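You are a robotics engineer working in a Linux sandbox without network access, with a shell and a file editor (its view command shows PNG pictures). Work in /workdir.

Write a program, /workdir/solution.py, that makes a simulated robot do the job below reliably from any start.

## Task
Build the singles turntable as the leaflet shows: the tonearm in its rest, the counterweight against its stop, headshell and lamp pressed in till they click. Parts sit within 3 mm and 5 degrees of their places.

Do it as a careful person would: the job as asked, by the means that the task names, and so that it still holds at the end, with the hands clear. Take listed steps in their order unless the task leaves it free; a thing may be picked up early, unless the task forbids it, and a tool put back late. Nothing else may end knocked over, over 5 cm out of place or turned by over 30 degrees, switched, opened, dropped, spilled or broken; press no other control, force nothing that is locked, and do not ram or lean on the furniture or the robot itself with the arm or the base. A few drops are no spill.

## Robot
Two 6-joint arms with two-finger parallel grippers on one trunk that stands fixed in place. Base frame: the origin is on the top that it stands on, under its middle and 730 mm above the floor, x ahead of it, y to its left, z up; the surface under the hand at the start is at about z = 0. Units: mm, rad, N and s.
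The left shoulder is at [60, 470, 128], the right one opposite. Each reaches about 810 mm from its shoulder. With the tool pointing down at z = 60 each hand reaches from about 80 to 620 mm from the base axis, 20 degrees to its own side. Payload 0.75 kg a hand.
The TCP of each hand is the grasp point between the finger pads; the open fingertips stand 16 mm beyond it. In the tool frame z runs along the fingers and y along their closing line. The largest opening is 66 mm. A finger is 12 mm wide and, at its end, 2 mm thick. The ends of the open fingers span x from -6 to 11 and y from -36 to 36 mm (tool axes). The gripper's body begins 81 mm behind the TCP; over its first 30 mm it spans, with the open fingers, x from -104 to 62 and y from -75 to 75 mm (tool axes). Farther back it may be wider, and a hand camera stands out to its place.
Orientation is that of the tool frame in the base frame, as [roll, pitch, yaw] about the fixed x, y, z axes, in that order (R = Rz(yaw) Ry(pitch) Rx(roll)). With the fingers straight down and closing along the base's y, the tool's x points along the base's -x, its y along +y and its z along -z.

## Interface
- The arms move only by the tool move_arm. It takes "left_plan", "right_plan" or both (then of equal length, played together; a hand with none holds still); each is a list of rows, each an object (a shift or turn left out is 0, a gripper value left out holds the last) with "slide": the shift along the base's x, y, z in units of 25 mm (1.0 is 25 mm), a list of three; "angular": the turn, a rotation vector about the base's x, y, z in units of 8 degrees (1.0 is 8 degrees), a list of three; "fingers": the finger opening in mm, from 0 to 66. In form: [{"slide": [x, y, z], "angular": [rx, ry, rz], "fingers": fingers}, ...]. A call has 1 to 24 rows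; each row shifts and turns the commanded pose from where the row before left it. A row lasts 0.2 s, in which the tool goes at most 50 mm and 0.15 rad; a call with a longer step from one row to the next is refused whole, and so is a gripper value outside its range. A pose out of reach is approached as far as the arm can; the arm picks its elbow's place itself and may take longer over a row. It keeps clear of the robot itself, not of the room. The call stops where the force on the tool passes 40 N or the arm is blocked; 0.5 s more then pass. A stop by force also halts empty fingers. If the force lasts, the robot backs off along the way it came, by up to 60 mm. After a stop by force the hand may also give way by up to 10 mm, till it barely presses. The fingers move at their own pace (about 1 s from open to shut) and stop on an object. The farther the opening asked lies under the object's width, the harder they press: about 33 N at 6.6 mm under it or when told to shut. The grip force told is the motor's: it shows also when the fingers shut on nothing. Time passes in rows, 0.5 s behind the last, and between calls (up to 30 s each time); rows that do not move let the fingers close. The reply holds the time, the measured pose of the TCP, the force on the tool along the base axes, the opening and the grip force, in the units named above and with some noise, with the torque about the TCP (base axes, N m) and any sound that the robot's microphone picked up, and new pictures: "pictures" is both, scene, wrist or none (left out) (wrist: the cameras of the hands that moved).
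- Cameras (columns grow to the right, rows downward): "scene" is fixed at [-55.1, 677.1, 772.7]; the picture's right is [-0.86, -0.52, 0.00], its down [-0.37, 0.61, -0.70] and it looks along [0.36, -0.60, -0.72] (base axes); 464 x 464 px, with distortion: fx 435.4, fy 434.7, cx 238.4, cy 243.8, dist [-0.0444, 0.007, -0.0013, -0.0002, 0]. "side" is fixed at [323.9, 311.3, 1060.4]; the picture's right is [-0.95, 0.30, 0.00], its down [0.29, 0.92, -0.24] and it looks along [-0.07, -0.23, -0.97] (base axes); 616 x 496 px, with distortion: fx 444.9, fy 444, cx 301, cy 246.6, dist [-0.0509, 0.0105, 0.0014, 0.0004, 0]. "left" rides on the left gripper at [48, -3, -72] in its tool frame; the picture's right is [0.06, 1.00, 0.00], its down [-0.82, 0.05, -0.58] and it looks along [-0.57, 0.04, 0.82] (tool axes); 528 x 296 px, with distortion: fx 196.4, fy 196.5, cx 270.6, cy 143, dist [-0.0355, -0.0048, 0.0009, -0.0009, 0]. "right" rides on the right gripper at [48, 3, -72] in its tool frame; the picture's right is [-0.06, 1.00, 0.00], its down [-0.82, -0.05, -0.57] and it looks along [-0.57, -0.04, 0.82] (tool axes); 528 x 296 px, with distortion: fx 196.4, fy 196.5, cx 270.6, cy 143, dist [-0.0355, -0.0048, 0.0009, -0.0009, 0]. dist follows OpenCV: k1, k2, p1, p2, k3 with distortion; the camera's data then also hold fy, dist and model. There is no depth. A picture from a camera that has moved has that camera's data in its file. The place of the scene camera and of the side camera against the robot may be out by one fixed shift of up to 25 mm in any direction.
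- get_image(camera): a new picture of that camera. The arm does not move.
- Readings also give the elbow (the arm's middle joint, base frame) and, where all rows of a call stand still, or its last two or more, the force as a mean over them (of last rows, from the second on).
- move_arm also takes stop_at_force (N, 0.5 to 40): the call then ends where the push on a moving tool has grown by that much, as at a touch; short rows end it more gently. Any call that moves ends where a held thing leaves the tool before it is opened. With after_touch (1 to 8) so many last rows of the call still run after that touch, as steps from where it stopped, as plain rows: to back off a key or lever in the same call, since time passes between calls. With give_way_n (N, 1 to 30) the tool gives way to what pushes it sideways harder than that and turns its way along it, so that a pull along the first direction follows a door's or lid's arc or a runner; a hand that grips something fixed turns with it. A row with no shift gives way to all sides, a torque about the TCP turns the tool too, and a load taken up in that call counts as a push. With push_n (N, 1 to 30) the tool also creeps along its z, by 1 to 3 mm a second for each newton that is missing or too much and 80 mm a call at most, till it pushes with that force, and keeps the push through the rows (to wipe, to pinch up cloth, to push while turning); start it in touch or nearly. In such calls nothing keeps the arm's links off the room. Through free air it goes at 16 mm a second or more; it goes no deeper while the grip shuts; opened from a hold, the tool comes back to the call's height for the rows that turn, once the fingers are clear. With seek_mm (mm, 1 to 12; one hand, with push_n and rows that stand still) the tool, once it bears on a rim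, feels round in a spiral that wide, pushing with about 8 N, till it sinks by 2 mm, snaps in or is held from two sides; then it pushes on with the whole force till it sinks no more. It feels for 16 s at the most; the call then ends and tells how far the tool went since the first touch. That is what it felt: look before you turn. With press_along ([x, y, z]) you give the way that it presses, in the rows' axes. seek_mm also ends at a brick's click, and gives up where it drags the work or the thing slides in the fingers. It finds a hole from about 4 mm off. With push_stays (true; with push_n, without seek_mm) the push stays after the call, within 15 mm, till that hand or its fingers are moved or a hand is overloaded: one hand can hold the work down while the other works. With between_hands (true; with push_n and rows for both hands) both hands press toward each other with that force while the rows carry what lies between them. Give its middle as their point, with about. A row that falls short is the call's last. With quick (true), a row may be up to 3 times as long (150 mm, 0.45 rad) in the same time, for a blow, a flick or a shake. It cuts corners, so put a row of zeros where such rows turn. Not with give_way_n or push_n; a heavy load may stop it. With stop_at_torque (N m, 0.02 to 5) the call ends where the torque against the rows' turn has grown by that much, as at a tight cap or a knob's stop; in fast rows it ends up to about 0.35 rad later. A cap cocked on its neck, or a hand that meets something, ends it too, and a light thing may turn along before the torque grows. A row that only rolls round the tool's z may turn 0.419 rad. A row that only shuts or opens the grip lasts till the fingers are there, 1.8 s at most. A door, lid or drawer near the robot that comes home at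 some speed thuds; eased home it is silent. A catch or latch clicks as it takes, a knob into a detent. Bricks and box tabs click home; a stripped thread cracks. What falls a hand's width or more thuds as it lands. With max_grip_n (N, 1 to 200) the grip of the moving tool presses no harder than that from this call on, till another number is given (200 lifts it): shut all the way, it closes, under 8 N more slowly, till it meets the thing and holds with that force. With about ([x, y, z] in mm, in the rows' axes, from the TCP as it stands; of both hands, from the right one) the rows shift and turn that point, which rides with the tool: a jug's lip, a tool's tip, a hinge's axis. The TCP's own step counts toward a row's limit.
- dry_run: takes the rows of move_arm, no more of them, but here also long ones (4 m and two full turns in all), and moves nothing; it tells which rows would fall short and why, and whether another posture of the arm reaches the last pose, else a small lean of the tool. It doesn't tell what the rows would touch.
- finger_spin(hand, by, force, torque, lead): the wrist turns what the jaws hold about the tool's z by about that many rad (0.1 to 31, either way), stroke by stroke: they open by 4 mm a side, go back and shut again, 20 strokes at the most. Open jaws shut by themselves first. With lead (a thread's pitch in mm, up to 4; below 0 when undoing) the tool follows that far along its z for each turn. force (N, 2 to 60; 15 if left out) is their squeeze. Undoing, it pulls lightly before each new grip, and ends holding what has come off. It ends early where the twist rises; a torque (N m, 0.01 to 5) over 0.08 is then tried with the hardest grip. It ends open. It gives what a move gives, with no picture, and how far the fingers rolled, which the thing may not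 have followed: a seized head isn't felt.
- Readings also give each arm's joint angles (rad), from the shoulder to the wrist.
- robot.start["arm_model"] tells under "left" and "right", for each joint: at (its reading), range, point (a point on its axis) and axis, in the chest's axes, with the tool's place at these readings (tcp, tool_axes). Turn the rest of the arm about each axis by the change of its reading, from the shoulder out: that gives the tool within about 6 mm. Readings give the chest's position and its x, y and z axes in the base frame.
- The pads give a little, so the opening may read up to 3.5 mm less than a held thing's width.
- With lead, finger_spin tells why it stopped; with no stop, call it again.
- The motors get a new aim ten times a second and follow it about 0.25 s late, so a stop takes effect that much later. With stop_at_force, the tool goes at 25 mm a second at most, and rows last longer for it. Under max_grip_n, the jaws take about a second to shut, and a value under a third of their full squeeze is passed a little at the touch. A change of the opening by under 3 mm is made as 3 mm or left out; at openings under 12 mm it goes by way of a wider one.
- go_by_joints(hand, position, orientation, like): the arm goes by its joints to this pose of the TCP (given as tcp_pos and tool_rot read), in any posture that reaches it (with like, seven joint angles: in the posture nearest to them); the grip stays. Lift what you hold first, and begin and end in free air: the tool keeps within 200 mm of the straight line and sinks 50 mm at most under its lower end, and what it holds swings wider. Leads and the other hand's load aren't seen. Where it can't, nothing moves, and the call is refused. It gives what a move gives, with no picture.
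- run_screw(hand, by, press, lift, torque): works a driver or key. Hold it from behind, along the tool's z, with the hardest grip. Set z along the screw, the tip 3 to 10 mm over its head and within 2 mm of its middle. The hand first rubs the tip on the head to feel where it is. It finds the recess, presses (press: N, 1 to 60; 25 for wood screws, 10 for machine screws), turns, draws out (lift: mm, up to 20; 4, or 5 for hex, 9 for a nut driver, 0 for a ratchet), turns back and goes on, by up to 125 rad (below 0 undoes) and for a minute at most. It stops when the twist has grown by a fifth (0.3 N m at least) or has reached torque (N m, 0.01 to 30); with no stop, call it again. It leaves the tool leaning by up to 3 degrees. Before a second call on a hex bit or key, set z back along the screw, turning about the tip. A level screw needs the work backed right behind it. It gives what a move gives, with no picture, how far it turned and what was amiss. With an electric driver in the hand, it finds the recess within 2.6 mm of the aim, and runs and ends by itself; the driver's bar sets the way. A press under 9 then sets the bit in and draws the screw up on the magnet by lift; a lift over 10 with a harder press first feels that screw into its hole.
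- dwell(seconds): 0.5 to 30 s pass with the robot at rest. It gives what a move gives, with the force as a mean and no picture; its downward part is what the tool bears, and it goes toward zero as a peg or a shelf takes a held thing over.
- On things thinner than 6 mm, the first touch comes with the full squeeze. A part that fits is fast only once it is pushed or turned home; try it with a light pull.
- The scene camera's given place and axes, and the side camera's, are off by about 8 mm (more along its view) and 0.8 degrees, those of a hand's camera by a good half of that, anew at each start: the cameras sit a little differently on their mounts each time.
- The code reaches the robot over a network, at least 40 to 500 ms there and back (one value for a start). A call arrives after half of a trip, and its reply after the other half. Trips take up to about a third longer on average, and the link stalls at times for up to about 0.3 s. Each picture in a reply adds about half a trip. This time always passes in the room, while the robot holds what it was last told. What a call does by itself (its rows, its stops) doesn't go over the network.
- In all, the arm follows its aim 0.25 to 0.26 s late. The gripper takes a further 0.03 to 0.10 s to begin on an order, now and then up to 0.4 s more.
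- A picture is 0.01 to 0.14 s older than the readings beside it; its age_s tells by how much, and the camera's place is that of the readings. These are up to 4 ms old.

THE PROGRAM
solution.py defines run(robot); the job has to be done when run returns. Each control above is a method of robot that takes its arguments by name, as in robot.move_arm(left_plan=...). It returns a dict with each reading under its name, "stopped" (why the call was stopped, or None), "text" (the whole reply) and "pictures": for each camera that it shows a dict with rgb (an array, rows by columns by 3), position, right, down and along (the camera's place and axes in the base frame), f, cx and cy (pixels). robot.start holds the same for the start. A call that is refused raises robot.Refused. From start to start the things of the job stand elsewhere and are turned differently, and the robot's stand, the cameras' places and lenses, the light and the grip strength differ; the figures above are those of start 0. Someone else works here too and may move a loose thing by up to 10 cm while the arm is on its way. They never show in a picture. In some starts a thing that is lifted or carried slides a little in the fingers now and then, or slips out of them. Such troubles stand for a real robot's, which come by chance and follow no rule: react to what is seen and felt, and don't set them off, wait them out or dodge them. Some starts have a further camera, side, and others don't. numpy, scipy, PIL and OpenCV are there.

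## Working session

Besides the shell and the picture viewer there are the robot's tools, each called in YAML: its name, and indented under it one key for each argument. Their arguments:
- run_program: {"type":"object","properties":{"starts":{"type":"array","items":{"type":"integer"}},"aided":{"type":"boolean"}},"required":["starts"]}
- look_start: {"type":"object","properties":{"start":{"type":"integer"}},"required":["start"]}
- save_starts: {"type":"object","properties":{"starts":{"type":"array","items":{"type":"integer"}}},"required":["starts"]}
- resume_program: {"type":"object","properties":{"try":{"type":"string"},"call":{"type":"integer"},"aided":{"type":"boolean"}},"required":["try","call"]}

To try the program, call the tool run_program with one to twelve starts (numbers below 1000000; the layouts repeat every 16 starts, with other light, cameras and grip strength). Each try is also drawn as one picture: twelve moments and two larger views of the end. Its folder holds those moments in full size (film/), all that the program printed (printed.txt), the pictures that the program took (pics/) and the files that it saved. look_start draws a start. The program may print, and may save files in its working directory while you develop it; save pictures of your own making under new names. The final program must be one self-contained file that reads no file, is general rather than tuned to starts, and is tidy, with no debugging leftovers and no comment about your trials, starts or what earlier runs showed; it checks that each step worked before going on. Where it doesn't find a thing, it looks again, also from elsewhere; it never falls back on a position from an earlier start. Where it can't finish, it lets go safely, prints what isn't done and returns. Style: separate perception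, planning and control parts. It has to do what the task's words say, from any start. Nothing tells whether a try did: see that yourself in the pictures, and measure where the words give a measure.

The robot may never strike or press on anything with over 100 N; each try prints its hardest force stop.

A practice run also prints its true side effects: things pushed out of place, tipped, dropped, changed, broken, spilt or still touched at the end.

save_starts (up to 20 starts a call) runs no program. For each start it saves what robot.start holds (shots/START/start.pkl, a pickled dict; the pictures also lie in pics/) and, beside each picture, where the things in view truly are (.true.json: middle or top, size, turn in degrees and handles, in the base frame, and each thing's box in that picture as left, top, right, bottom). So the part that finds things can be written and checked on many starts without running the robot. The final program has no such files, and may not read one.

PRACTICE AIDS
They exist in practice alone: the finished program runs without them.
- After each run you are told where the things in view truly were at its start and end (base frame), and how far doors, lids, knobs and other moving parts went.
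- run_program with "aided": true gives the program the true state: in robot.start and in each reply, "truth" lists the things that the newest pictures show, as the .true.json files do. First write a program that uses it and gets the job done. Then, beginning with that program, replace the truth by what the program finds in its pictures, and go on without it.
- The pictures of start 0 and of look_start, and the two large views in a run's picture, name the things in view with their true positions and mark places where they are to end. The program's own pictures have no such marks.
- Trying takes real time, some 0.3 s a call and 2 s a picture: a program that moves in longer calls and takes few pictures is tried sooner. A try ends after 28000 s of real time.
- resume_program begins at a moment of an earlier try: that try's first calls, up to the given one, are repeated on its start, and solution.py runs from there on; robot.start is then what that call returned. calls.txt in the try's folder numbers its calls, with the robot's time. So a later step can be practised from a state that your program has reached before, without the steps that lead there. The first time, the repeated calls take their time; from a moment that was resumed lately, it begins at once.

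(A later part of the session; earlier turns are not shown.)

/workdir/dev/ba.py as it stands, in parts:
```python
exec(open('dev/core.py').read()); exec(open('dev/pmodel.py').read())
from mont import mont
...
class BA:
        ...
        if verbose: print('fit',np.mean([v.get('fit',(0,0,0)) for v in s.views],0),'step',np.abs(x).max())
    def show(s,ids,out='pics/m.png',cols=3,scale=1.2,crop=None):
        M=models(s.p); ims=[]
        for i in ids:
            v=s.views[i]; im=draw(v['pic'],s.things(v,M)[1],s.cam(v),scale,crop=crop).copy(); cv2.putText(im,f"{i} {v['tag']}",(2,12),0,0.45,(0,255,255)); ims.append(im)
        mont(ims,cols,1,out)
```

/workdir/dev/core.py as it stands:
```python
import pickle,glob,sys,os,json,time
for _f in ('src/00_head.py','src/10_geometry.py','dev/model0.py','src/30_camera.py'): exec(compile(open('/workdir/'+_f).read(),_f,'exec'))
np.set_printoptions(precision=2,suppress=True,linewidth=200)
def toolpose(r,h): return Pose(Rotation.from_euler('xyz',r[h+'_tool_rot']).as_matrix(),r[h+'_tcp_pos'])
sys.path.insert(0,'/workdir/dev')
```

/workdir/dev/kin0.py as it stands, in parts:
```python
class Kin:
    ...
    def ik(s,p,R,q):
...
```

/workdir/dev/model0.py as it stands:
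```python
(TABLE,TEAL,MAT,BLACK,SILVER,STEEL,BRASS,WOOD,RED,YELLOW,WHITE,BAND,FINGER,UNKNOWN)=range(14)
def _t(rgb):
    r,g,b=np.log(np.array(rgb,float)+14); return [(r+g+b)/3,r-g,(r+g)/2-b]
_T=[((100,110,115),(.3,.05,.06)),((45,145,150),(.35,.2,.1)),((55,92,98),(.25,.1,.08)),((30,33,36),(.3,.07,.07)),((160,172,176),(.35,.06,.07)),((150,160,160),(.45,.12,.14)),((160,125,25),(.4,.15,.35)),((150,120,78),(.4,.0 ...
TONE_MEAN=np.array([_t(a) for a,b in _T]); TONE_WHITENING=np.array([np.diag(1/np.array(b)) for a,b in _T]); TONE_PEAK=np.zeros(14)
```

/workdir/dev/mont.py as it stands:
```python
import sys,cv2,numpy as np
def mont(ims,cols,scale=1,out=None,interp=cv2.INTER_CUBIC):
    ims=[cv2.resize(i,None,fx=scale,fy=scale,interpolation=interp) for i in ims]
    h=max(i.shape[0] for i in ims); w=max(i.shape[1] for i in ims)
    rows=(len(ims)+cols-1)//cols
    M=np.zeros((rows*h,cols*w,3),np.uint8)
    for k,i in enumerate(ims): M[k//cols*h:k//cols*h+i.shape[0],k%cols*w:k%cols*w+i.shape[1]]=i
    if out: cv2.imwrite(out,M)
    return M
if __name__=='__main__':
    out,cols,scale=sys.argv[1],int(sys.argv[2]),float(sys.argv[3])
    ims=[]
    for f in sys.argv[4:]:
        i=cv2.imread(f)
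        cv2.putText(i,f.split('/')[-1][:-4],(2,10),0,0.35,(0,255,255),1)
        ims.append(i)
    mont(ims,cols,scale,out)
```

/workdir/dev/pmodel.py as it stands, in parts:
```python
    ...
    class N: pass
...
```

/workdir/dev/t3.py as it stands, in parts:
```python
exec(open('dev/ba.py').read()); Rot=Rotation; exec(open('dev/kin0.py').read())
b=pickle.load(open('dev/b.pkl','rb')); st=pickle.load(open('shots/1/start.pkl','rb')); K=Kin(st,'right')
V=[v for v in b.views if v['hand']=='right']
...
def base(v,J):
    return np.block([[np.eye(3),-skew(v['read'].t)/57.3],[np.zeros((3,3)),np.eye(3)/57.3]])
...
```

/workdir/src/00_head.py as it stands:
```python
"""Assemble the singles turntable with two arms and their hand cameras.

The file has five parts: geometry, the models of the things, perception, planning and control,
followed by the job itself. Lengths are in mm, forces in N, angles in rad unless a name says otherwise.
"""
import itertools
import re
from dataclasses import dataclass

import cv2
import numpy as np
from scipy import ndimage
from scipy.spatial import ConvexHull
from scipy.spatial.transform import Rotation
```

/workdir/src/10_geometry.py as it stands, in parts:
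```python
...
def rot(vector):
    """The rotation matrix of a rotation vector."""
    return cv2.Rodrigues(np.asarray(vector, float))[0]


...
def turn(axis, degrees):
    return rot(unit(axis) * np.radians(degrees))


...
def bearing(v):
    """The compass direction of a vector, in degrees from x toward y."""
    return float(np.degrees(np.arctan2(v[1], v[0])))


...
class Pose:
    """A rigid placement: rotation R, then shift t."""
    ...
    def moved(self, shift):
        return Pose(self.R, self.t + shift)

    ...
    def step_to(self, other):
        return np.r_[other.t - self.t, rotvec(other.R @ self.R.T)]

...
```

run_program:
  starts: [1]

```text
start 1: the program ran to its end; ended at 119 s after 112 calls; force stops 2, the hardest at 50 N; side effects: none; picture: runs/007_start1/film.png
truly, at the start (base frame, mm): spoked platter middle [294.0, 387.0, 12.0], turned -83.0 degrees; spindle hub middle [89.0, -98.0, 39.0], turned 179.0 degrees; tonearm middle [243.0, -280.0, 45.0], turned -90.0 degrees; centre adapter middle [237.0, -346.0, 8.0], turned -163.0 degrees; counterweight middle [295.0, -211.0, 32.0], turned -90.0 degrees; headshell middle [154.0, -210.0, 35.0], turned -90.0 degrees; stylus lamp middle [206.0, -124.0, 24.0], turned -90.0 degrees; turntable plinth middle [225.0, 100.0, 54.0], turned -90.0 degrees; parts board middle [225.0, -205.0, 31.0], turned -90.0 degrees; turntable leaflet middle [537.0, 23.0, 133.0], turned -83.0 degrees
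truly, at the end (base frame, mm): spoked platter middle [294.0, 387.0, 12.0], turned -83.0 degrees; spindle hub middle [89.0, -98.0, 39.0], turned 179.0 degrees; tonearm middle [243.0, -280.0, 45.0], turned -90.0 degrees; centre adapter middle [237.0, -346.0, 8.0], turned -163.0 degrees; counterweight middle [295.0, -211.0, 32.0], turned -90.0 degrees; headshell middle [154.0, -210.0, 35.0], turned -90.0 degrees; stylus lamp middle [206.0, -124.0, 24.0], turned -90.0 degrees; turntable plinth middle [225.0, 100.0, 54.0], turned -90.0 degrees; turntable leaflet middle [537.0, 23.0, 133.0], turned -83.0 degrees; parts board middle [225.0, -205.0, 31.0], turned -90.0 degrees
time_s: 89.0
left_tcp_pos: [339.8, 101.1, 230.9]
left_tool_rot: [3.133, -0.007, 3.14]
left_ft_force: [0.2, 0.1, -0.1]
left_ft_torque: [-0.03, 0.01, -0.04]
left_finger_gap: 65.9
left_grasp_force: 0.0
left_joint angles: [0.922, 0.389, 0.0, 1.021, 0.0, 1.742, 0.92]
left_elbow: [161.9, 335.2, 383.2]
right_tcp_pos: [380.3, -482.2, 15.9]
right_tool_rot: [3.129, 0.009, -3.142]
right_ft_force: [0.4, -0.7, 2.9]
right_ft_torque: [0.04, -0.23, 0.0]
right_finger_gap: 0.0
right_grasp_force: 19.0
right_joint angles: [-0.045, 0.129, 0.0, 2.182, 0.017, 0.824, -0.059]
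right_elbow: [157.0, -474.0, 418.0]
right joints allow a turn about the tool's z of: [3.142, -2.967]
chest position: [0.1, -0.1, 128.0]
chest axes: [[1.0, 0.0, 0.0001], [0.0, 1.0, -0.0001], [-0.0001, 0.0001, 1.0]]
stopped in row 10 (right hand): the force on the tool changed by as much as was asked; the commanded pose now lies on the row's line, as far along as the tool got
time_s: 116.9
left_tcp_pos: [339.7, 101.1, 231.0]
left_tool_rot: [3.133, -0.005, 3.14]
left_ft_force: [0.3, -0.5, 0.6]
left_mean force: [0.15, -0.05, 0.03]
left_ft_torque: [-0.01, 0.01, -0.03]
left_finger_gap: 65.9
left_grasp_force: 0.0
left_joint angles: [0.922, 0.389, 0.0, 1.021, 0.0, 1.742, 0.92]
left_elbow: [161.9, 335.2, 383.2]
right_tcp_pos: [384.7, -482.9, 15.8]
right_tool_rot: [3.129, 0.033, -3.142]
right_ft_force: [-5.3, -0.3, 29.3]
right_mean force: [0.02, 0.05, 7.13]
right_ft_torque: [0.05, 0.75, -0.01]
right_finger_gap: 0.0
right_grasp_force: 0.0
right_joint angles: [-0.047, 0.127, 0.0, 2.185, 0.017, 0.798, -0.061]
right_elbow: [157.1, -475.1, 418.0]
right joints allow a turn about the tool's z of: [3.142, -2.967]
chest position: [0.1, -0.1, 128.0]
chest axes: [[1.0, 0.0, 0.0004], [0.0, 1.0, -0.0005], [-0.0004, 0.0005, 1.0]]
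stops so far: 2, the hardest at 50 N
```

```bash
cd /workdir; cat > dev/t4.py <<'E'
exec(open('dev/core.py').read()); Rot=Rotation; exec(open('dev/kin0.py').read())
import matplotlib; matplotlib.use('Agg'); import matplotlib.pyplot as plt
D=pickle.load(open('runs/007_start1/log.pkl','rb')); K=Kin(pickle.load(open('shots/1/start.pkl','rb')),'right')
fig,ax=plt.subplots(2,6,figsize=(18,7))
np.set_printoptions(precision=1)
for k in(0,1):
    A=[]
    for tag,(p,R),r in D:
        if tag==f'tri{k}':
            q=np.array(r['right_joint angles'])[K.idx]; T=toolpose(r,'right')
            A.append([K.ik(p,R,q)[0],q,K.ik(T.t,T.R,q)[0]])
    A=np.array(A)*1000
    for j in range(6): ax[k,j].plot(A[:,0,j]-A[0,0,j],A[:,1,j]-A[0,0,j],'.-'); ax[k,j].plot(A[:,0,j]-A[0,0,j],A[:,2,j]-A[0,0,j],'x'); ax[k,j].plot(A[:,0,j]-A[0,0,j],A[:,0,j]-A[0,0,j],'k',lw=.5)
plt.tight_layout(); plt.savefig('pics/m.png',dpi=80)
for tag,(p,R),r in D:
    if not tag.startswith('tri'):
        q=np.array(r['right_joint angles'])[K.idx]
        print(tag,p,np.array(r['right_tcp_pos']),r['right_ft_force'],(K.ik(p,R,q)[0]-q)*1000,r['time_s'],(r['stopped'] or '')[:200])
E
python3 dev/t4.py
```

```text
Traceback (most recent call last):
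  File "/workdir/dev/t4.py", line 2, in <module>
    import matplotlib; matplotlib.use('Agg'); import matplotlib.pyplot as plt
    ^^^^^^^^^^^^^^^^^
ModuleNotFoundError: No module named 'matplotlib'
```

```bash
cd /workdir; python3 - <<'E'
s=open('dev/t4.py').read()
s=s.replace("import matplotlib; matplotlib.use('Agg'); import matplotlib.pyplot as plt\n","").replace("fig,ax=plt.subplots(2,6,figsize=(18,7))\n","").replace("plt.tight_layout(); plt.savefig('pics/m.png',dpi=80)\n","")
i=s.index("    for j in range(6): ax"); j=s.index("\n",i)
s=s[:i]+"    for j in range(6): print(j,' '.join('%3.0f'%v for v in A[:,0,j]-A[:,1,j]))"+s[j:]
open('dev/t4.py','w').write(s)
E
python3 dev/t4.py
```

```text
0   5   4   4   5   5   6   5   5   4   6   3   3   0   0  -1   1   4   1   1   0   0   3   3   4   2   1   2   2   5   6   8   7   7   8   9   7   8   6
1  10  11  11  11  10  11   7  10  10   9  12  12   9   6   3   0  -5  -8 -11 -12 -15 -18 -21 -24 -24 -25 -23 -26 -23 -18 -15 -12  -9  -6  -3   2   5   6
2  -8  -9  -8  -8  -6  -9  -3  -6  -5  -3  -6  -7  -4  -1  -0   0   3   4  -2   1  -3  -0   1   1  -0   1  -4  -1  -4  -7  -9  -8  -8 -11 -10 -10  -7  -5
3  -3   0  -3  -4  -3  -2  -3   1  -2  -3   0  -1  -7 -13  -7 -13 -12 -11 -14  -9 -12 -18 -17 -16 -13 -12 -13 -15  -9  -7  -8  -6  -3  -3  -6  -4  -5  -2
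4   0   4   3   4   5   2  -2   4   1  -5   1   2  -4  -1  -1  -7 -10  -7   0  -3   0  -3  -3  -5  -2  -1   2  -3   3   8   1  -1   0   6   5   6   2   1
5   4   7   9   3   7  10   3   6   8   2   3   5  -1  -1   1   2  -0  -4   5   3  -0  -0   4  -0   4   2  -1   5  11   7  11   7   9  14   7   8  11   4
0   2  11  14  13  16  19  19  17  20  19  21  11  15  18  16  15  21  14  13  20  19  27  24  22  25  22  19  17  20  22  21  17  20  23  24  19  20  23
1   9  13  16  19  22  25  28  28  31  28  31  27  24  21  18  15  12   9   6   9   9  10  10   9  11  13  12  12  15  18  21  24  27  29  25  28  29  30
2   7   4   1   1  -2  -3  -4  -2  -5  -1  -4  -4  -1   2   5   8  10   9  10  10   8   9   7   8  11   7   8   9   5   2  -1  -3  -2  -3  -1  -4  -4  -3
3 -18 -29 -33 -29 -32 -33 -27 -31 -27 -28 -29 -19 -27 -29 -35 -29 -35 -26 -33 -39 -33 -44 -35 -41 -48 -39 -45 -40 -34 -35 -34 -30 -35 -34 -33 -27 -33 -34
4  -3  -4   1  -4  -1   1   2  -1  -0  -6  -0  -5 -11  -6  -5  -6  -3  -7 -12  -5  -1  -2  -1  -7  -6  -3  -9  -5   3  -0  -2  -0   1   7   2   3   2   5
5  26  44  50  42  48  50  41  48  42  45  49  32  45  46  46  41  51  38  43  50  46  65  52  60  64  53  52  50  56  53  52  49  53  52  51  49  53  57
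go [ 300. -100.  200.] [ 298.4 -103.1  202. ] [-5.0, -7.7, -3.8] [ 4.2  9.4 -6.4 -6.6 -8.5 -4.1] 1.5 
dwell [286.  -93.9 197.7] [287.1 -95.8 199.2] [-2.2, -6.5, -1.6] [ 4.2  6.3 -3.3 -1.6  1.4  3.9] 40.9 
go [ 300. -400.  150.] [ 298.4 -395.7  153.5] [4.3, 3.1, 2.0] [ -9.2   3.6  14.9 -28.3 -16.2  25.5] 43.3 
dwell [ 296.2 -395.4  147.5] [ 294.6 -397.5  152.2] [-3.8, -1.9, -2.0] [ 24.8  29.6  -0.1 -36.3   4.7  57.4] 83.5 
go [ 380. -480.   60.] [ 375.5 -480.9   64.1] [-6.0, 0.1, -1.3] [ 12.7  24.1 -15.  -17.   -2.6  24. ] 85.2 
go [ 380. -480.   35.] [ 379.1 -482.1   43.1] [0.1, 0.7, 3.3] [ 15.7  24.8   1.9 -17.  -19.1  27. ] 86.2 
touch [ 380. -480.   -5.] [ 380.3 -482.2   15.9] [0.4, -0.7, 2.9] [ 13.7  55.1  15.1 -17.  -62.7  27. ] 89.0 stopped in row 10 (right hand): the force on the tool changed by as much as was asked; the commanded pose now lies on the row's line, as far along as the tool got
still [ 380. -480.   -5.] [ 379.2 -481.2   16. ] [0.5, -0.1, -0.5] [ 13.7  55.1  15.1 -23.  -67.7  31. ] 89.9 
up30 [ 380. -480.   25.] [ 374.6 -480.9   37.1] [0.0, -1.6, -5.7] [ 15.7  28.3  12.9 -23.  -64.7  31. ] 90.9 
press [ 374.6 -480.9   37.1] [ 375.4 -480.9   38.5] [0.8, 1.1, -5.9] [-1.4  1.6  3.7  0.  -4.7  0.5] 91.8 
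press [ 374.6 -480.9   34.1] [ 376.7 -481.    38.8] [2.4, -0.4, -2.2] [ -1.4   8.1   9.5   0.2 -11.    0.2] 92.7 
press [ 374.6 -480.9   31.1] [ 378.2 -481.1   38.7] [1.9, -0.2, -0.4] [ -1.4  14.9  13.1   0.4 -13.5  -0.1] 93.7 
press [ 374.6 -480.9   28.1] [ 379.1 -481.1   38.3] [3.4, -0.9, 1.6] [ -1.4  21.7  14.7   0.6 -14.9  -0.4] 94.6 
press [ 374.6 -480.9   25.1] [ 379.9 -481.    37.4] [0.9, -0.4, 2.5] [ -1.4  28.6  13.2   0.8 -13.3  -0.7] 95.5 
press [ 374.6 -480.9   22.1] [ 380.4 -481.1   36. ] [1.6, -0.7, 4.1] [ -1.4  33.6  14.6   1.  -16.6  -1.1] 96.4 
press [ 374.6 -480.9   19.1] [ 379.7 -481.4   33.1] [1.7, -0.8, 3.9] [ -1.4  35.7  10.9   1.2 -14.   -1.4] 97.4 
press [ 374.6 -480.9   16.1] [ 380.4 -481.2   30.1] [1.6, -0.9, 4.3] [ -1.4  35.9  12.1   1.4 -14.3  -3.7] 98.3 
press [ 374.6 -480.9   13.1] [ 379.5 -481.3   26.6] [0.5, -0.3, 3.6] [ -1.4  36.1   8.2   1.6 -13.7  -4.1] 99.2 
press [ 374.6 -480.9   10.1] [ 379.1 -481.3   23.7] [1.3, -0.6, 3.4] [ -1.4  38.5   8.1   1.9 -12.   -4.4] 100.2 
press [ 374.6 -480.9    7.1] [ 379.5 -481.4   20.9] [1.1, -1.0, 4.2] [ -1.4  38.9   7.    2.1 -12.3  -4.7] 101.1 
press [ 374.6 -480.9    4.1] [ 379.7 -481.3   17.4] [0.7, -1.5, 3.9] [ -1.4  35.4   8.8   2.3 -13.6  -5.1] 102.0 
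press [ 374.6 -480.9    1.1] [ 379.8 -481.1   16. ] [-0.1, -1.4, 8.2] [ -1.4  40.1  11.5   2.6 -18.9  -5.5] 103.0 
press [ 374.6 -480.9   -1.9] [ 379.8 -481.1   15.8] [-3.3, 1.7, 21.9] [ -1.4  47.8  12.    2.9 -27.2  -5.8] 104.0 
press [ 374.6 -480.9   -4.9] [ 379.8 -481.    15.7] [-5.8, -0.5, 28.4] [ -1.4  55.5  14.5   3.1 -35.4  -6.2] 105.0 
press [ 374.6 -480.9   -7.9] [ 379.8 -481.    15.6] [-9.6, -0.5, 38.2] [ -1.4  64.4  14.8   3.4 -42.6  -6.6] 105.9 
press [ 374.6 -480.9  -10.9] [ 379.7 -481.9   16.2] [-0.4, 0.2, 1.1] [  0.6  74.4  15.1   7.7 -52.8  -7. ] 106.9 stopped in row 1 (right hand): the force on the tool passed its limit at 50 N (the readings are from after the stop); the commanded pose is now the measured one
press [ 374.6 -480.9  -13.9] [ 379.7 -481.9   16.2] [-3.0, -0.5, 6.6] [  0.6  82.4  17.2   8.  -63.   -7.4] 107.8 
press [ 374.6 -480.9  -16.9] [ 379.7 -481.9   16. ] [-4.7, -0.8, 15.1] [  0.6  90.5  19.3   8.2 -71.2  -7.8] 108.8 
press [ 374.6 -480.9  -19.9] [ 379.7 -481.8   15.9] [-8.2, -0.9, 24.1] [ -1.4  98.7  20.2   8.6 -79.3  -8.2] 109.7 
press [ 374.6 -480.9  -22.9] [ 379.9 -481.9   15.6] [-12.1, 0.1, 33.4] [ -1.4 107.   22.    8.9 -88.4  -8.6] 110.7 
press [ 374.6 -480.9  -25.9] [ 379.9 -482.    16. ] [-0.7, -0.2, 3.0] [  0.6 117.4  21.7   9.2 -98.5  -9. ] 111.8 stopped in row 1 (right hand): the force on the tool passed its limit at 50 N (the readings are from after the stop); the commanded pose is now the measured one
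up [ 374.6 -480.9   37.1] [ 378.9 -482.1   69.5] [-0.3, 0.1, -4.2] [  0.6  62.6  50.7   6.  -96.8  -3.5] 112.9 
near [ 374.6 -480.9   22.1] [ 382.  -482.    67.4] [2.3, -0.1, 2.8] [   0.6   98.6   56.7    7.  -112.7   -5. ] 113.8 
push [ 374.6 -480.9   22.1] [ 384.7 -482.9   15.8] [-5.3, -0.3, 29.3] [  0.6 -11.4 -11.4   7.   79.4  -3.1] 116.9 
still [ 374.6 -480.9   22.1] [ 384.7 -482.9   15.8] [-5.5, 0.3, 30.1] [  0.6 -11.4 -11.4   7.   79.4  -3.1] 117.9 
up40 [ 374.6 -480.9   62.1] [ 378.5 -482.5   34. ] [0.0, 0.2, -5.2] [  0.6 -58.6 -38.7   4.7 114.8   0.8] 118.8 
```

```bash
cd /workdir; cat > dev/t4.py <<'E'
exec(open('dev/core.py').read()); Rot=Rotation; exec(open('dev/kin0.py').read())
D=pickle.load(open('runs/007_start1/log.pkl','rb')); K=Kin(pickle.load(open('shots/1/start.pkl','rb')),'right')
np.set_printoptions(precision=1)
for k in(0,1):
    A=[];B=[]
    for tag,(p,R),r in D:
        if tag==f'tri{k}':
            q=np.array(r['right_joint angles'])[K.idx]; T=toolpose(r,'right')
            A.append([K.ik(p,R,q)[0],q,K.ik(T.t,T.R,q)[0]]); B.append(np.r_[Pose(R,p).step_to(T)*[1,1,1,1e3,1e3,1e3],r['right_ft_force'],r['time_s']])
    A=np.array(A)*1000; B=np.array(B); print(A[0,1],'joint vs tcp',(A[:,1]-A[:,2]).std(0),(A[:,1]-A[:,2]).mean(0))
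    for j in range(6): print(j,' '.join('%3.0f'%v for v in np.diff(A[:,1,j])))
    for j in range(9): print('xyzabcXYZ'[j],' '.join('%3.0f'%v for v in B[:,j]))
E
python3 dev/t4.py
```

```text
[ 993.  276. 1292.    9. 1578.  473.] joint vs tcp [0.8 0.7 1.2 1.  1.  1.1] [-0.   0.  -0.3 -0.   0.  -0.1]
0   4   3   2   3   2   4   3   4   1   6   3   0  -3  -2  -5  -6   0  -3  -2  -3  -6  -3  -4  -1  -2  -4  -3   0   2   1   4   3   2   2   5   2   5
1   2   3   3   4   2   7   0   3   4   0   3   0   0   0   0   2   0   0  -2   0   0   0   0  -3  -2  -5   0   0  -2   0   0   0   0   0  -2   0   2
2  -2  -4  -3  -5   0  -9   0  -4  -5   0  -2   0   0   2   2   0   2  10   0   7   0   2   3   4   2   8   0   0   0  -1  -4  -3   0  -4  -3  -6  -5
3   3   9   7   5   5   7   2   9   7   3   7   0   0 -12   0  -7  -7  -3 -11  -3   0  -7  -7  -9  -7  -5  -4   0   4   7   5   3   6   8   4   7   3
4   2   7   5   5   9  10   0   9  12   0   5   0  -8  -6   0  -3  -9 -14  -2 -10  -2  -7  -3  -9  -7  -9  -1   0   1  13   7   5   0   7   5  10   7
5   3   4  12   2   3  13   3   4  12   5   4   0  -6  -8  -7  -4  -2 -15  -4  -3  -6 -10  -2 -10  -4  -3 -12   0  10   2  10   4   1  13   5   3  13
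x  -0   1   0   0   1   1   1   1   1   0   0   0  -2  -2  -2  -2  -1  -1  -2  -1  -1  -1  -1  -1  -1  -1  -1  -2   1   2   1   1   1   2   2   1   1   1
y  -3  -2  -2  -2  -2  -3  -2  -2  -2  -3  -2  -2  -1  -0   0  -0  -0   1   1   1   1   1   2   1   2   2   2   2   0  -0  -2  -2  -2  -2  -2  -2  -3  -2
z   2   2   2   2   2   2   2   3   3   3   4   3   3   2   1   0  -0  -1  -5  -5  -8  -8  -9 -10 -11 -11 -12 -12 -11 -11  -9  -8  -6  -5  -4  -2  -0   1
a   4   6   8   7  10   6   4   6   6   3   8   7   2   8   5   1  -3  -4  -2  -9  -9 -11 -12 -16 -16 -16 -15 -19 -17 -12 -16 -14 -10  -4  -1   0   2   4
b   1  -3   1  -1  -1  -1   1  -5  -1   1  -5  -2   5  10   6  14  15  14  19  17  19  26  24  27  26  25  25  29  20  15  19  16  13   9   9   5   4   0
c  -1   1   4  -3   2   5  -2   1   1  -3  -1   2  -1  -4   1   1  -2  -4   4   0  -1  -5  -1  -3   3  -1  -4   4   7   1   4  -2   1   4  -1   1   4  -2
X  -4  -4  -4  -6  -3  -6  -5  -2  -4  -5  -1  -4  -3   1   3  -0   0   3   4   1   5   2   6   6   6   7   7   4   3   3  -1   0  -3  -1  -3  -3  -4  -4
Y  -8  -6  -6  -8  -5  -8  -9  -5  -8  -9  -4  -9  -4   4   4   0   2   5   7   4   9   6   8  10  10  12  11   7   3   3  -2  -2  -4  -1  -6  -7  -7  -8
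Z  -4  -2  -2  -4  -1  -4  -4  -2  -4  -4  -0  -3  -0   3   4   2   2   2   3   1   2   1   3   3   4   2   2  -0  -2  -2  -5  -3  -5  -2  -5  -4  -4  -3
[ 560. -733. 2588. -513.  737.  845.] joint vs tcp [1.1 0.7 0.8 1.1 1.2 1.7] [ 0.1 -0.2 -0.1  0.2  0.2 -0.4]
0  -5   0   4   0   0   3   5   0   4   1  13  -7  -6  -1  -2  -9   4  -2 -10  -2 -11   0  -1  -6   0   0  -1   0   1   4   7   0   0   2   8   2   0
1   0   0   0   0   0   0   3   0   6   0   7   0   0   0   0   0   0   0  -6  -3  -4  -3  -2  -5  -5  -2  -3   0   0   0   0   0   1   7   0   2   2
2   0   0  -3   0  -2  -2  -5   0  -7   0  -3   0   0   0   0   1   4   2   3   5   2   5   2   0   7   2   2   1   0   0  -1  -4  -2  -5   0  -3  -4
3  16  10   2   9   7   0  10   2   7   7  -4   2  -4   0 -12   0 -15   1   0 -12   5 -15   0   1 -15   0 -11   0   7   5   2  11   5   5   0  12   7
4   7   1  11   3   4   5   9   5  12   0  11   0 -11  -7  -5  -9  -2  -1 -13 -10  -5  -7   0  -7  -9   0 -10  -2   9   8   4   5   0  11   5   7   3
5 -11   0  14   0   4  15  -1  12   3   2  23 -19  -7  -6  -1 -16   7 -11 -13  -2 -25   7 -14 -10   5  -5  -4   0   9   7   9   2   7   7   8   2   2
x  -0  -2  -1  -2  -2  -2  -2  -3  -2  -2  -2  -3  -3  -2  -1  -1  -0  -0  -1  -0  -0  -0  -0  -1  -1  -1  -1  -0  -0  -1  -2  -2  -2  -2  -1  -2  -2  -2
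y   2   0  -0  -1  -2  -2  -3  -2  -3  -3  -2  -2  -3  -2  -1  -0  -1  -1  -1  -1  -1  -2  -2  -2  -1  -2  -1  -0  -1  -2  -3  -2  -2  -3  -3  -2  -2  -2
z   4   2   2   3   2   3   3   3   3   4   4   3   3   4   4   4   4   3   3   3   3   3   2   2   3   2   2   4   3   2   2   2   4   3   3   4   3   4
a   5   2   6   5   6   8  10   8   9   7  10   6   2   4  10   8   7   3   3   7   6   5   3  -0   6   5   8   8   3   4   4   3   7  10   9   7   8  10
b  -3   3   1   1  -1  -3  -7  -2  -6  -3  -6  -5   3   2   4   1   3   4   9   9   5   9   4  10  10   5  12   5  -0   2   2  -2  -5  -9  -4  -9  -5  -8
c  11  14  16  11  12  12   7  12   8   6  13   8   9   9   7   9   8   6   6   6   8   9   7   9   8   6   4   5  11   9   6  11  12  12   7  13  12  15
X   4   4  -1  -1  -4  -4  -2  -4  -3  -3  -4  -3  -3  -2   1   3   4   5   4   5   4   4   6   3   4   5   4   3   3   0  -2  -3  -3  -4  -4  -2  -4  -5
Y   3   2   1  -4  -1  -2  -3  -2  -5  -2  -1  -2   1   0   2   2   4   3   4   4   4   4   3   4   5   2   2   4   3  -1  -2  -2  -4  -1  -4  -2  -2  -2
Z   1  -3  -2  -4  -4  -4  -2  -3  -3  -3  -1  -3  -1  -0   2   3   3   2   2   2   3   2   2  -0   2   2  -1   3   2  -3  -5  -4  -2  -2  -3  -2  -3  -3
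```

```bash
cd /workdir
cat > src/15_linkage.py <<'E'
class Linkage:
    """The nominal kinematics of one arm. Its six angles follow the right arm's signs on both sides."""

    JOINTS = [0, 1, 3, 4, 5, 6]

    def __init__(self, model, chest):
        points, axes = np.array(model["point"]), np.array(model["axis"])
        side = np.sign(axes[0][2])
        self.signs = np.array([side, 1, 1, side, 1, side])
        self.base = chest @ Pose(t=points[1])
        upper = points[3] - points[1]
        self.lengths = [np.linalg.norm(v) for v in (upper, points[5] - points[3], model["tcp"] - points[5])]
        self.crank = np.arctan2(upper @ np.cross(axes[1], Z), upper[2]) - model["at"][1]
        self.limits = np.array(model["range"])[self.JOINTS]

    def angles(self, reading):
        return np.array(reading)[self.JOINTS] * self.signs

    def chain(self, q):
        """The point and the axis of each joint, and the tool's pose."""
        swivel = self.base.R @ rot(Z * q[0])
        fore = swivel @ rot(Y * (q[1] + q[2]))
        rolled = fore @ rot(Z * q[3])
        tool = rolled @ rot(Y * q[4]) @ rot(Z * q[5])
        shoulder = self.base.t
        elbow = shoulder + self.lengths[0] * (swivel @ rot(Y * (q[1] + self.crank)))[:, 2]
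        wrist = elbow + self.lengths[1] * fore[:, 2]
        points = np.array([shoulder, shoulder, elbow, wrist, wrist, wrist])
        axes = np.array([swivel[:, 2], swivel[:, 1], swivel[:, 1], fore[:, 2], rolled[:, 1], tool[:, 2]])
        return points, axes, Pose(tool, wrist + self.lengths[2] * tool[:, 2])

    def pose(self, q):
        return self.chain(q)[2]

    def jacobian(self, q):
        points, axes, tool = self.chain(q)
        return np.vstack([np.cross(axes, tool.t - points).T, axes.T])

    def solve(self, pose, like=None):
        """The angles that give a pose (nearest to like, else with the wrist bent down), or None out of reach."""
        upper, fore, hand = self.lengths
        pose = self.base.inv @ pose
        x, y, z = pose.t - hand * pose.R[:, 2]
        span = np.sqrt(x * x + y * y + z * z)
        cosine = (span ** 2 - upper ** 2 - fore ** 2) / (2 * upper * fore)
        if abs(cosine) >= 1:
            return None
        bend = np.arccos(cosine)
        lean = np.arctan2(np.hypot(x, y), z) - np.arctan2(fore * np.sin(bend), upper + fore * cosine)
        swivel = np.arctan2(y, x)
        w = (rot(Z * swivel) @ rot(Y * (lean + bend))).T @ pose.R
        q = np.array([swivel, lean - self.crank, bend + self.crank, np.arctan2(w[1, 2], w[0, 2]),
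                      np.arccos(np.clip(w[2, 2], -1, 1)), np.arctan2(w[2, 1], -w[2, 0])])
        if like is None:
            return q
        options = [q, q * [1, 1, 1, 1, -1, 1] + [0, 0, 0, np.pi, 0, np.pi]]
        options = [like + (option - like + np.pi) % (2 * np.pi) - np.pi for option in options]
        return min(options, key=lambda option: np.abs(option - like).sum())

    def room(self, q):
        """How far the posture keeps from the joints' limits and from a straight elbow or wrist."""
        if q is None:
            return -1.0
        points = self.chain(q)[0]
        return float(min((q - self.limits[:, 0]).min(), (self.limits[:, 1] - q).min(), q[4] - 0.15,
                         q[2] - self.crank - 0.2, (np.hypot(*(points[3] - points[0])[:2]) - 70) / 200))


E
cat > dev/ctl0.py <<'E'
import pickle
class H:
    def __init__(s,robot,h,log):
        st=robot.start; s.r=robot; s.h=h; s.log=log
        s.k=Linkage(st['arm_model'][h],Pose(np.array(st['chest axes']).T,st['chest position'])); s.slack=np.zeros(6); s.read(st)
    def read(s,r):
        s.pose=Pose(Rotation.from_euler('xyz',r[s.h+'_tool_rot']).as_matrix(),r[s.h+'_tcp_pos'])
        s.q=s.k.solve(s.pose,s.k.angles(r[s.h+'_joint angles']))
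    def w(s,q):
        p=s.k.chain(q)[0]; r=np.hypot(*(p[3]-p[0])[:2])
        return np.array([.0025,.006+.025*r/1000,.004,.004,.0025,.003])
    def go(s,pose,tag='',fingers=None,pictures='none'):
        q1=s.k.solve(pose); n=1
        while True:
            qs=[s.q+(q1-s.q)*t for t in np.linspace(0,1,n+1)]; P=[s.k.pose(q) for q in qs]
            st=np.array([a.step_to(b) for a,b in zip(P,P[1:])])
            if np.linalg.norm(st[:,:3],axis=1).max()<33 and np.linalg.norm(st[:,3:],axis=1).max()<.11: break
            n+=1
        q0=s.q; s0=s.slack; w=s.w(q1); sl=np.where(np.abs(q1-q0)>.0012,np.sign(q1-q0)*w,s0)
        P=[s.k.pose(q0+s0)]+[s.k.pose(q+sl) for q in qs[1:]]
        rows=[{'slide':list(d[:3]/25),'angular':list(np.degrees(d[3:])/8)} for d in(a.step_to(b) for a,b in zip(P,P[1:]))]
        if fingers is not None: rows[0]['fingers']=fingers; rows+=[{}]*max(0,4-len(rows))
        while rows:
            a,rows=rows[:24],rows[24:]
            r=s.r.move_arm(**{s.h+'_plan':a},pictures=pictures if not rows else 'none')
        s.read(r); s.slack=np.clip(q1+sl-s.q,-w,w)
        r['ctl']=(s.h,q0,s0,q1,sl,s.q,s.pose.step_to(pose)); s.log.append((tag,r))
        if r['stopped']: print(tag,r['stopped'])
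def aim(h,t): return turn(Z,h)@turn(Y,180-t)
E
cat src/00_head.py src/10_geometry.py src/15_linkage.py dev/ctl0.py > solution.py; cat >> solution.py <<'E'
BODY=np.array([[x,y,z] for x in(-104,62) for y in(-75,75) for z in(-81,-111)]+[[x,y,16] for x in(-6,11) for y in(-36,36)]+[[60,0,-60]])
def run(robot):
    log=[]; L=H(robot,'left',log); R=H(robot,'right',log)
    P={t['name']:t for t in robot.start['truth']}
    L.go(Pose(aim(-30,0),(290,420,270)))
    for y,t,g in((-560,0,66),(-400,0,25),(-240,0,66),(-130,15,66)):
        R.go(Pose(aim(90,t),(290,y,260)),'survey',g,'wrist')
    home=Pose(aim(20,0),(280,-400,230)); R.go(home)
    for y,t,g in((520,0,66),(360,0,25),(200,0,66),(100,15,66)):
        L.go(Pose(aim(-90,t),(290,y,260)),'survey',g,'wrist')
    def view(A,name,yaw,tilt,d=150,floor=95):
        c=np.array(P[name]['centre']); b=bearing(c-A.k.base.t)
        for dy,dt in((0,0),(0,15),(-20,0),(20,0),(0,30),(-yaw,15),(-yaw,30),(-yaw,45)):
            Rm=aim(b+yaw+dy,tilt+dt); dd=d
            while True:
                p=c-Rm@np.array([-np.sin(.26),0,np.cos(.26)])*dd-Rm@[48,0,-72]
                if (p+BODY@Rm.T)[:,2].min()>floor: break
                dd+=5
            pose=Pose(Rm,p); pts=pose(BODY)
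            if A.k.room(A.k.solve(pose))>.08 and np.hypot(pts[:,0],pts[:,1]).min()>100 and np.hypot(*p[:2])>130 and A.k.room(A.k.solve(pose.moved([0,0,40])))>0:
                A.go(pose.moved([0,0,40])); A.go(pose,'close '+name,None,'wrist')
                for i in range(3): A.go(pose,'servo')
                A.go(pose.moved([0,0,40])); return
        print('skip',name,yaw,tilt)
    view(L,'spoked platter',0,0,200); view(L,'spoked platter',40,30,160,70)
    L.go(Pose(aim(-20,0),(280,400,230)))
    for name in('spindle hub','centre adapter','stylus lamp'):
        R.go(home); view(R,name,0,0,floor=115); view(R,name,45,25,floor=115)
    pickle.dump(log,open('log.pkl','wb'))
E
```

```text
(no output)
```

run_program:
  starts: [2,3,4,7,9,10,14,15]
  aided: true

```text
start 2: the program ran to its end; ended at 90 s after 62 calls; force stops 0; side effects: none; picture: runs/008_start2/film.png
truly, at the start (base frame, mm): spoked platter middle [155.0, 270.0, 12.0], turned -92.0 degrees; spindle hub middle [442.0, -92.0, 39.0], turned 60.0 degrees; tonearm middle [324.0, -465.0, 45.0], turned -84.0 degrees; centre adapter middle [319.0, -230.0, 8.0], turned -167.0 degrees; counterweight middle [369.0, -391.0, 32.0], turned -84.0 degrees; headshell middle [228.0, -405.0, 35.0], turned -84.0 degrees; stylus lamp middle [268.0, -314.0, 23.0], turned -73.0 degrees; parts board middle [299.0, -393.0, 31.0], turned -84.0 degrees; turntable plinth middle [275.0, -50.0, 54.0], turned -90.0 degrees
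truly, at the end (base frame, mm): spoked platter middle [155.0, 270.0, 12.0], turned -92.0 degrees; spindle hub middle [442.0, -92.0, 39.0], turned 60.0 degrees; tonearm middle [324.0, -465.0, 45.0], turned -84.0 degrees; centre adapter middle [319.0, -230.0, 8.0], turned -167.0 degrees; counterweight middle [369.0, -391.0, 32.0], turned -84.0 degrees; headshell middle [228.0, -405.0, 35.0], turned -84.0 degrees; stylus lamp middle [268.0, -314.0, 23.0], turned -73.0 degrees; parts board middle [299.0, -393.0, 31.0], turned -84.0 degrees; turntable plinth middle [275.0, -50.0, 54.0], turned -90.0 degrees

start 3: the program ran to its end; ended at 89 s after 62 calls; force stops 0; side effects: none; picture: runs/008_start3/film.png
truly, at the start (base frame, mm): spoked platter middle [247.0, 395.0, 12.0], turned -104.0 degrees; spindle hub middle [495.0, 38.0, 39.0], turned -77.0 degrees; tonearm middle [333.0, -307.0, 45.0], turned -86.0 degrees; centre adapter middle [482.0, -122.0, 8.0], turned -91.0 degrees; counterweight middle [381.0, -234.0, 32.0], turned -86.0 degrees; headshell middle [240.0, -243.0, 35.0], turned -86.0 degrees; stylus lamp middle [270.0, -79.0, 8.0], turned -171.0 degrees; turntable plinth middle [325.0, 100.0, 54.0], turned -90.0 degrees; parts board middle [311.0, -233.0, 31.0], turned -86.0 degrees; turntable leaflet middle [664.0, 54.0, 133.0], turned -92.0 degrees
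truly, at the end (base frame, mm): spoked platter middle [247.0, 395.0, 12.0], turned -104.0 degrees; spindle hub middle [495.0, 38.0, 39.0], turned -77.0 degrees; tonearm middle [333.0, -307.0, 45.0], turned -86.0 degrees; centre adapter middle [482.0, -122.0, 8.0], turned -91.0 degrees; counterweight middle [381.0, -234.0, 32.0], turned -86.0 degrees; headshell middle [240.0, -243.0, 35.0], turned -86.0 degrees; stylus lamp middle [270.0, -79.0, 8.0], turned -171.0 degrees; parts board middle [311.0, -233.0, 31.0], turned -86.0 degrees; turntable plinth middle [325.0, 100.0, 54.0], turned -90.0 degrees; turntable leaflet middle [664.0, 54.0, 133.0], turned -92.0 degrees

start 4: the program ran to its end; ended at 92 s after 62 calls; force stops 0; side effects: none; picture: runs/008_start4/film.png
truly, at the start (base frame, mm): spoked platter middle [334.0, 333.0, 12.0], turned -16.0 degrees; spindle hub middle [358.0, -218.0, 55.0], turned 4.0 degrees; tonearm middle [341.0, -366.0, 45.0], turned -98.0 degrees; centre adapter middle [216.0, -185.0, 17.0], turned -43.0 degrees; counterweight middle [402.0, -305.0, 32.0], turned -98.0 degrees; headshell middle [262.0, -285.0, 35.0], turned -98.0 degrees; stylus lamp middle [291.0, -246.0, 24.0], turned -144.0 degrees; turntable plinth middle [275.0, 50.0, 54.0], turned -90.0 degrees; parts board middle [334.0, -290.0, 31.0], turned -98.0 degrees; turntable leaflet middle [615.0, 52.0, 133.0], turned -91.0 degrees
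truly, at the end (base frame, mm): spoked platter middle [334.0, 333.0, 12.0], turned -16.0 degrees; spindle hub middle [358.0, -218.0, 55.0], turned 4.0 degrees; tonearm middle [341.0, -366.0, 45.0], turned -98.0 degrees; centre adapter middle [216.0, -185.0, 17.0], turned -43.0 degrees; counterweight middle [402.0, -305.0, 32.0], turned -98.0 degrees; headshell middle [262.0, -285.0, 35.0], turned -98.0 degrees; stylus lamp middle [291.0, -246.0, 24.0], turned -144.0 degrees; parts board middle [334.0, -290.0, 31.0], turned -98.0 degrees; turntable plinth middle [275.0, 50.0, 54.0], turned -90.0 degrees

start 7: the program ran to its end; ended at 93 s after 62 calls; force stops 0; side effects: none; picture: runs/008_start7/film.png
truly, at the start (base frame, mm): spoked platter middle [240.0, 385.0, 12.0], turned 81.0 degrees; spindle hub middle [112.0, -300.0, 39.0], turned 65.0 degrees; tonearm middle [302.0, -349.0, 45.0], turned -77.0 degrees; centre adapter middle [391.0, -233.0, 17.0], turned 174.0 degrees; counterweight middle [338.0, -269.0, 32.0], turned -77.0 degrees; headshell middle [200.0, -301.0, 35.0], turned -77.0 degrees; stylus lamp middle [209.0, -175.0, 21.0], turned 106.0 degrees; turntable plinth middle [275.0, 50.0, 54.0], turned -90.0 degrees; turntable leaflet middle [544.0, 35.0, 133.0], turned -86.0 degrees; parts board middle [268.0, -280.0, 31.0], turned -77.0 degrees
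truly, at the end (base frame, mm): spoked platter middle [240.0, 385.0, 12.0], turned 81.0 degrees; spindle hub middle [112.0, -300.0, 39.0], turned 65.0 degrees; tonearm middle [302.0, -349.0, 45.0], turned -77.0 degrees; centre adapter middle [391.0, -233.0, 17.0], turned 174.0 degrees; counterweight middle [338.0, -269.0, 32.0], turned -77.0 degrees; headshell middle [200.0, -301.0, 35.0], turned -77.0 degrees; stylus lamp middle [209.0, -175.0, 21.0], turned 106.0 degrees; parts board middle [268.0, -280.0, 31.0], turned -77.0 degrees; turntable plinth middle [275.0, 50.0, 54.0], turned -90.0 degrees; turntable leaflet middle [544.0, 35.0, 133.0], turned -86.0 degrees

start 9: the program ran to its end; ended at 83 s after 62 calls; force stops 0; side effects: none; picture: runs/008_start9/film.png
truly, at the start (base frame, mm): spoked platter middle [238.0, 302.0, 12.0], turned 58.0 degrees; spindle hub middle [402.0, -424.0, 39.0], turned -104.0 degrees; tonearm middle [278.0, -386.0, 45.0], turned -106.0 degrees; centre adapter middle [418.0, -308.0, 17.0], turned -22.0 degrees; counterweight middle [347.0, -334.0, 32.0], turned -106.0 degrees; headshell middle [211.0, -295.0, 35.0], turned -106.0 degrees; stylus lamp middle [311.0, -168.0, 7.0], turned -47.0 degrees; turntable plinth middle [275.0, 0.0, 54.0], turned -90.0 degrees; parts board middle [281.0, -309.0, 31.0], turned -106.0 degrees; turntable leaflet middle [585.0, 59.0, 133.0], turned -92.0 degrees
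truly, at the end (base frame, mm): spoked platter middle [238.0, 302.0, 12.0], turned 58.0 degrees; spindle hub middle [402.0, -424.0, 39.0], turned -104.0 degrees; tonearm middle [278.0, -386.0, 45.0], turned -106.0 degrees; centre adapter middle [418.0, -308.0, 17.0], turned -22.0 degrees; counterweight middle [347.0, -334.0, 32.0], turned -106.0 degrees; headshell middle [211.0, -295.0, 35.0], turned -106.0 degrees; stylus lamp middle [311.0, -168.0, 7.0], turned -47.0 degrees; parts board middle [281.0, -309.0, 31.0], turned -106.0 degrees; turntable plinth middle [275.0, 0.0, 54.0], turned -90.0 degrees; turntable leaflet middle [585.0, 59.0, 133.0], turned -92.0 degrees

start 10: the program ran to its end; ended at 98 s after 62 calls; force stops 0; side effects: none; picture: runs/008_start10/film.png
truly, at the start (base frame, mm): spoked platter middle [330.0, 376.0, 12.0], turned 8.0 degrees; spindle hub middle [364.0, -175.0, 36.0], turned -68.0 degrees; tonearm middle [267.0, -314.0, 45.0], turned -90.0 degrees; centre adapter middle [69.0, -117.0, 8.0], turned -46.0 degrees; counterweight middle [319.0, -245.0, 32.0], turned -90.0 degrees; headshell middle [177.0, -244.0, 35.0], turned -90.0 degrees; stylus lamp middle [214.0, -169.0, 23.0], turned -11.0 degrees; turntable plinth middle [225.0, 100.0, 54.0], turned -90.0 degrees; turntable leaflet middle [557.0, 130.0, 133.0], turned -87.0 degrees; parts board middle [249.0, -239.0, 31.0], turned -90.0 degrees
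truly, at the end (base frame, mm): spoked platter middle [330.0, 376.0, 12.0], turned 8.0 degrees; spindle hub middle [364.0, -175.0, 36.0], turned -68.0 degrees; tonearm middle [267.0, -314.0, 45.0], turned -90.0 degrees; centre adapter middle [69.0, -117.0, 8.0], turned -46.0 degrees; counterweight middle [319.0, -245.0, 32.0], turned -90.0 degrees; headshell middle [177.0, -244.0, 35.0], turned -90.0 degrees; stylus lamp middle [214.0, -169.0, 23.0], turned -11.0 degrees; parts board middle [249.0, -239.0, 31.0], turned -90.0 degrees; turntable plinth middle [225.0, 100.0, 54.0], turned -90.0 degrees; turntable leaflet middle [557.0, 130.0, 133.0], turned -87.0 degrees

start 14: the program ran to its end; ended at 88 s after 62 calls; force stops 0; side effects: none; picture: runs/008_start14/film.png
truly, at the start (base frame, mm): spoked platter middle [339.0, 394.0, 12.0], turned -47.0 degrees; spindle hub middle [510.0, -81.0, 25.0], turned 108.0 degrees; tonearm middle [428.0, -276.0, 45.0], turned -70.0 degrees; centre adapter middle [401.0, -343.0, 8.0], turned 102.0 degrees; counterweight middle [454.0, -193.0, 32.0], turned -70.0 degrees; headshell middle [321.0, -240.0, 35.0], turned -70.0 degrees; stylus lamp middle [358.0, -125.0, 24.0], turned -46.0 degrees; turntable plinth middle [325.0, 100.0, 54.0], turned -90.0 degrees; parts board middle [386.0, -211.0, 31.0], turned -70.0 degrees; turntable leaflet middle [670.0, 112.0, 133.0], turned -89.0 degrees
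truly, at the end (base frame, mm): spoked platter middle [339.0, 394.0, 12.0], turned -47.0 degrees; spindle hub middle [510.0, -81.0, 25.0], turned 108.0 degrees; tonearm middle [428.0, -276.0, 45.0], turned -70.0 degrees; centre adapter middle [401.0, -343.0, 8.0], turned 102.0 degrees; counterweight middle [454.0, -193.0, 32.0], turned -70.0 degrees; headshell middle [321.0, -240.0, 35.0], turned -70.0 degrees; stylus lamp middle [358.0, -125.0, 24.0], turned -46.0 degrees; parts board middle [386.0, -211.0, 31.0], turned -70.0 degrees; turntable plinth middle [325.0, 100.0, 54.0], turned -90.0 degrees; turntable leaflet middle [670.0, 112.0, 133.0], turned -89.0 degrees

start 15: the program ran to its end; ended at 94 s after 62 calls; force stops 0; side effects: none; picture: runs/008_start15/film.png
truly, at the start (base frame, mm): spoked platter middle [283.0, 293.0, 12.0], turned 164.0 degrees; spindle hub middle [329.0, -243.0, 41.0], turned -152.0 degrees; tonearm middle [364.0, -416.0, 45.0], turned -77.0 degrees; centre adapter middle [440.0, -224.0, 16.0], turned -149.0 degrees; counterweight middle [400.0, -337.0, 32.0], turned -77.0 degrees; headshell middle [262.0, -368.0, 35.0], turned -77.0 degrees; stylus lamp middle [216.0, -240.0, 7.0], turned -49.0 degrees; parts board middle [330.0, -347.0, 31.0], turned -77.0 degrees
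truly, at the end (base frame, mm): spoked platter middle [283.0, 293.0, 12.0], turned 164.0 degrees; spindle hub middle [329.0, -243.0, 41.0], turned -152.0 degrees; tonearm middle [364.0, -416.0, 45.0], turned -77.0 degrees; centre adapter middle [440.0, -224.0, 16.0], turned -149.0 degrees; counterweight middle [400.0, -337.0, 32.0], turned -77.0 degrees; headshell middle [262.0, -368.0, 35.0], turned -77.0 degrees; stylus lamp middle [216.0, -240.0, 7.0], turned -49.0 degrees; parts board middle [330.0, -347.0, 31.0], turned -77.0 degrees; turntable plinth middle [275.0, 0.0, 54.0], turned -90.0 degrees; turntable leaflet middle [570.0, 80.0, 133.0], turned -82.0 degrees
```

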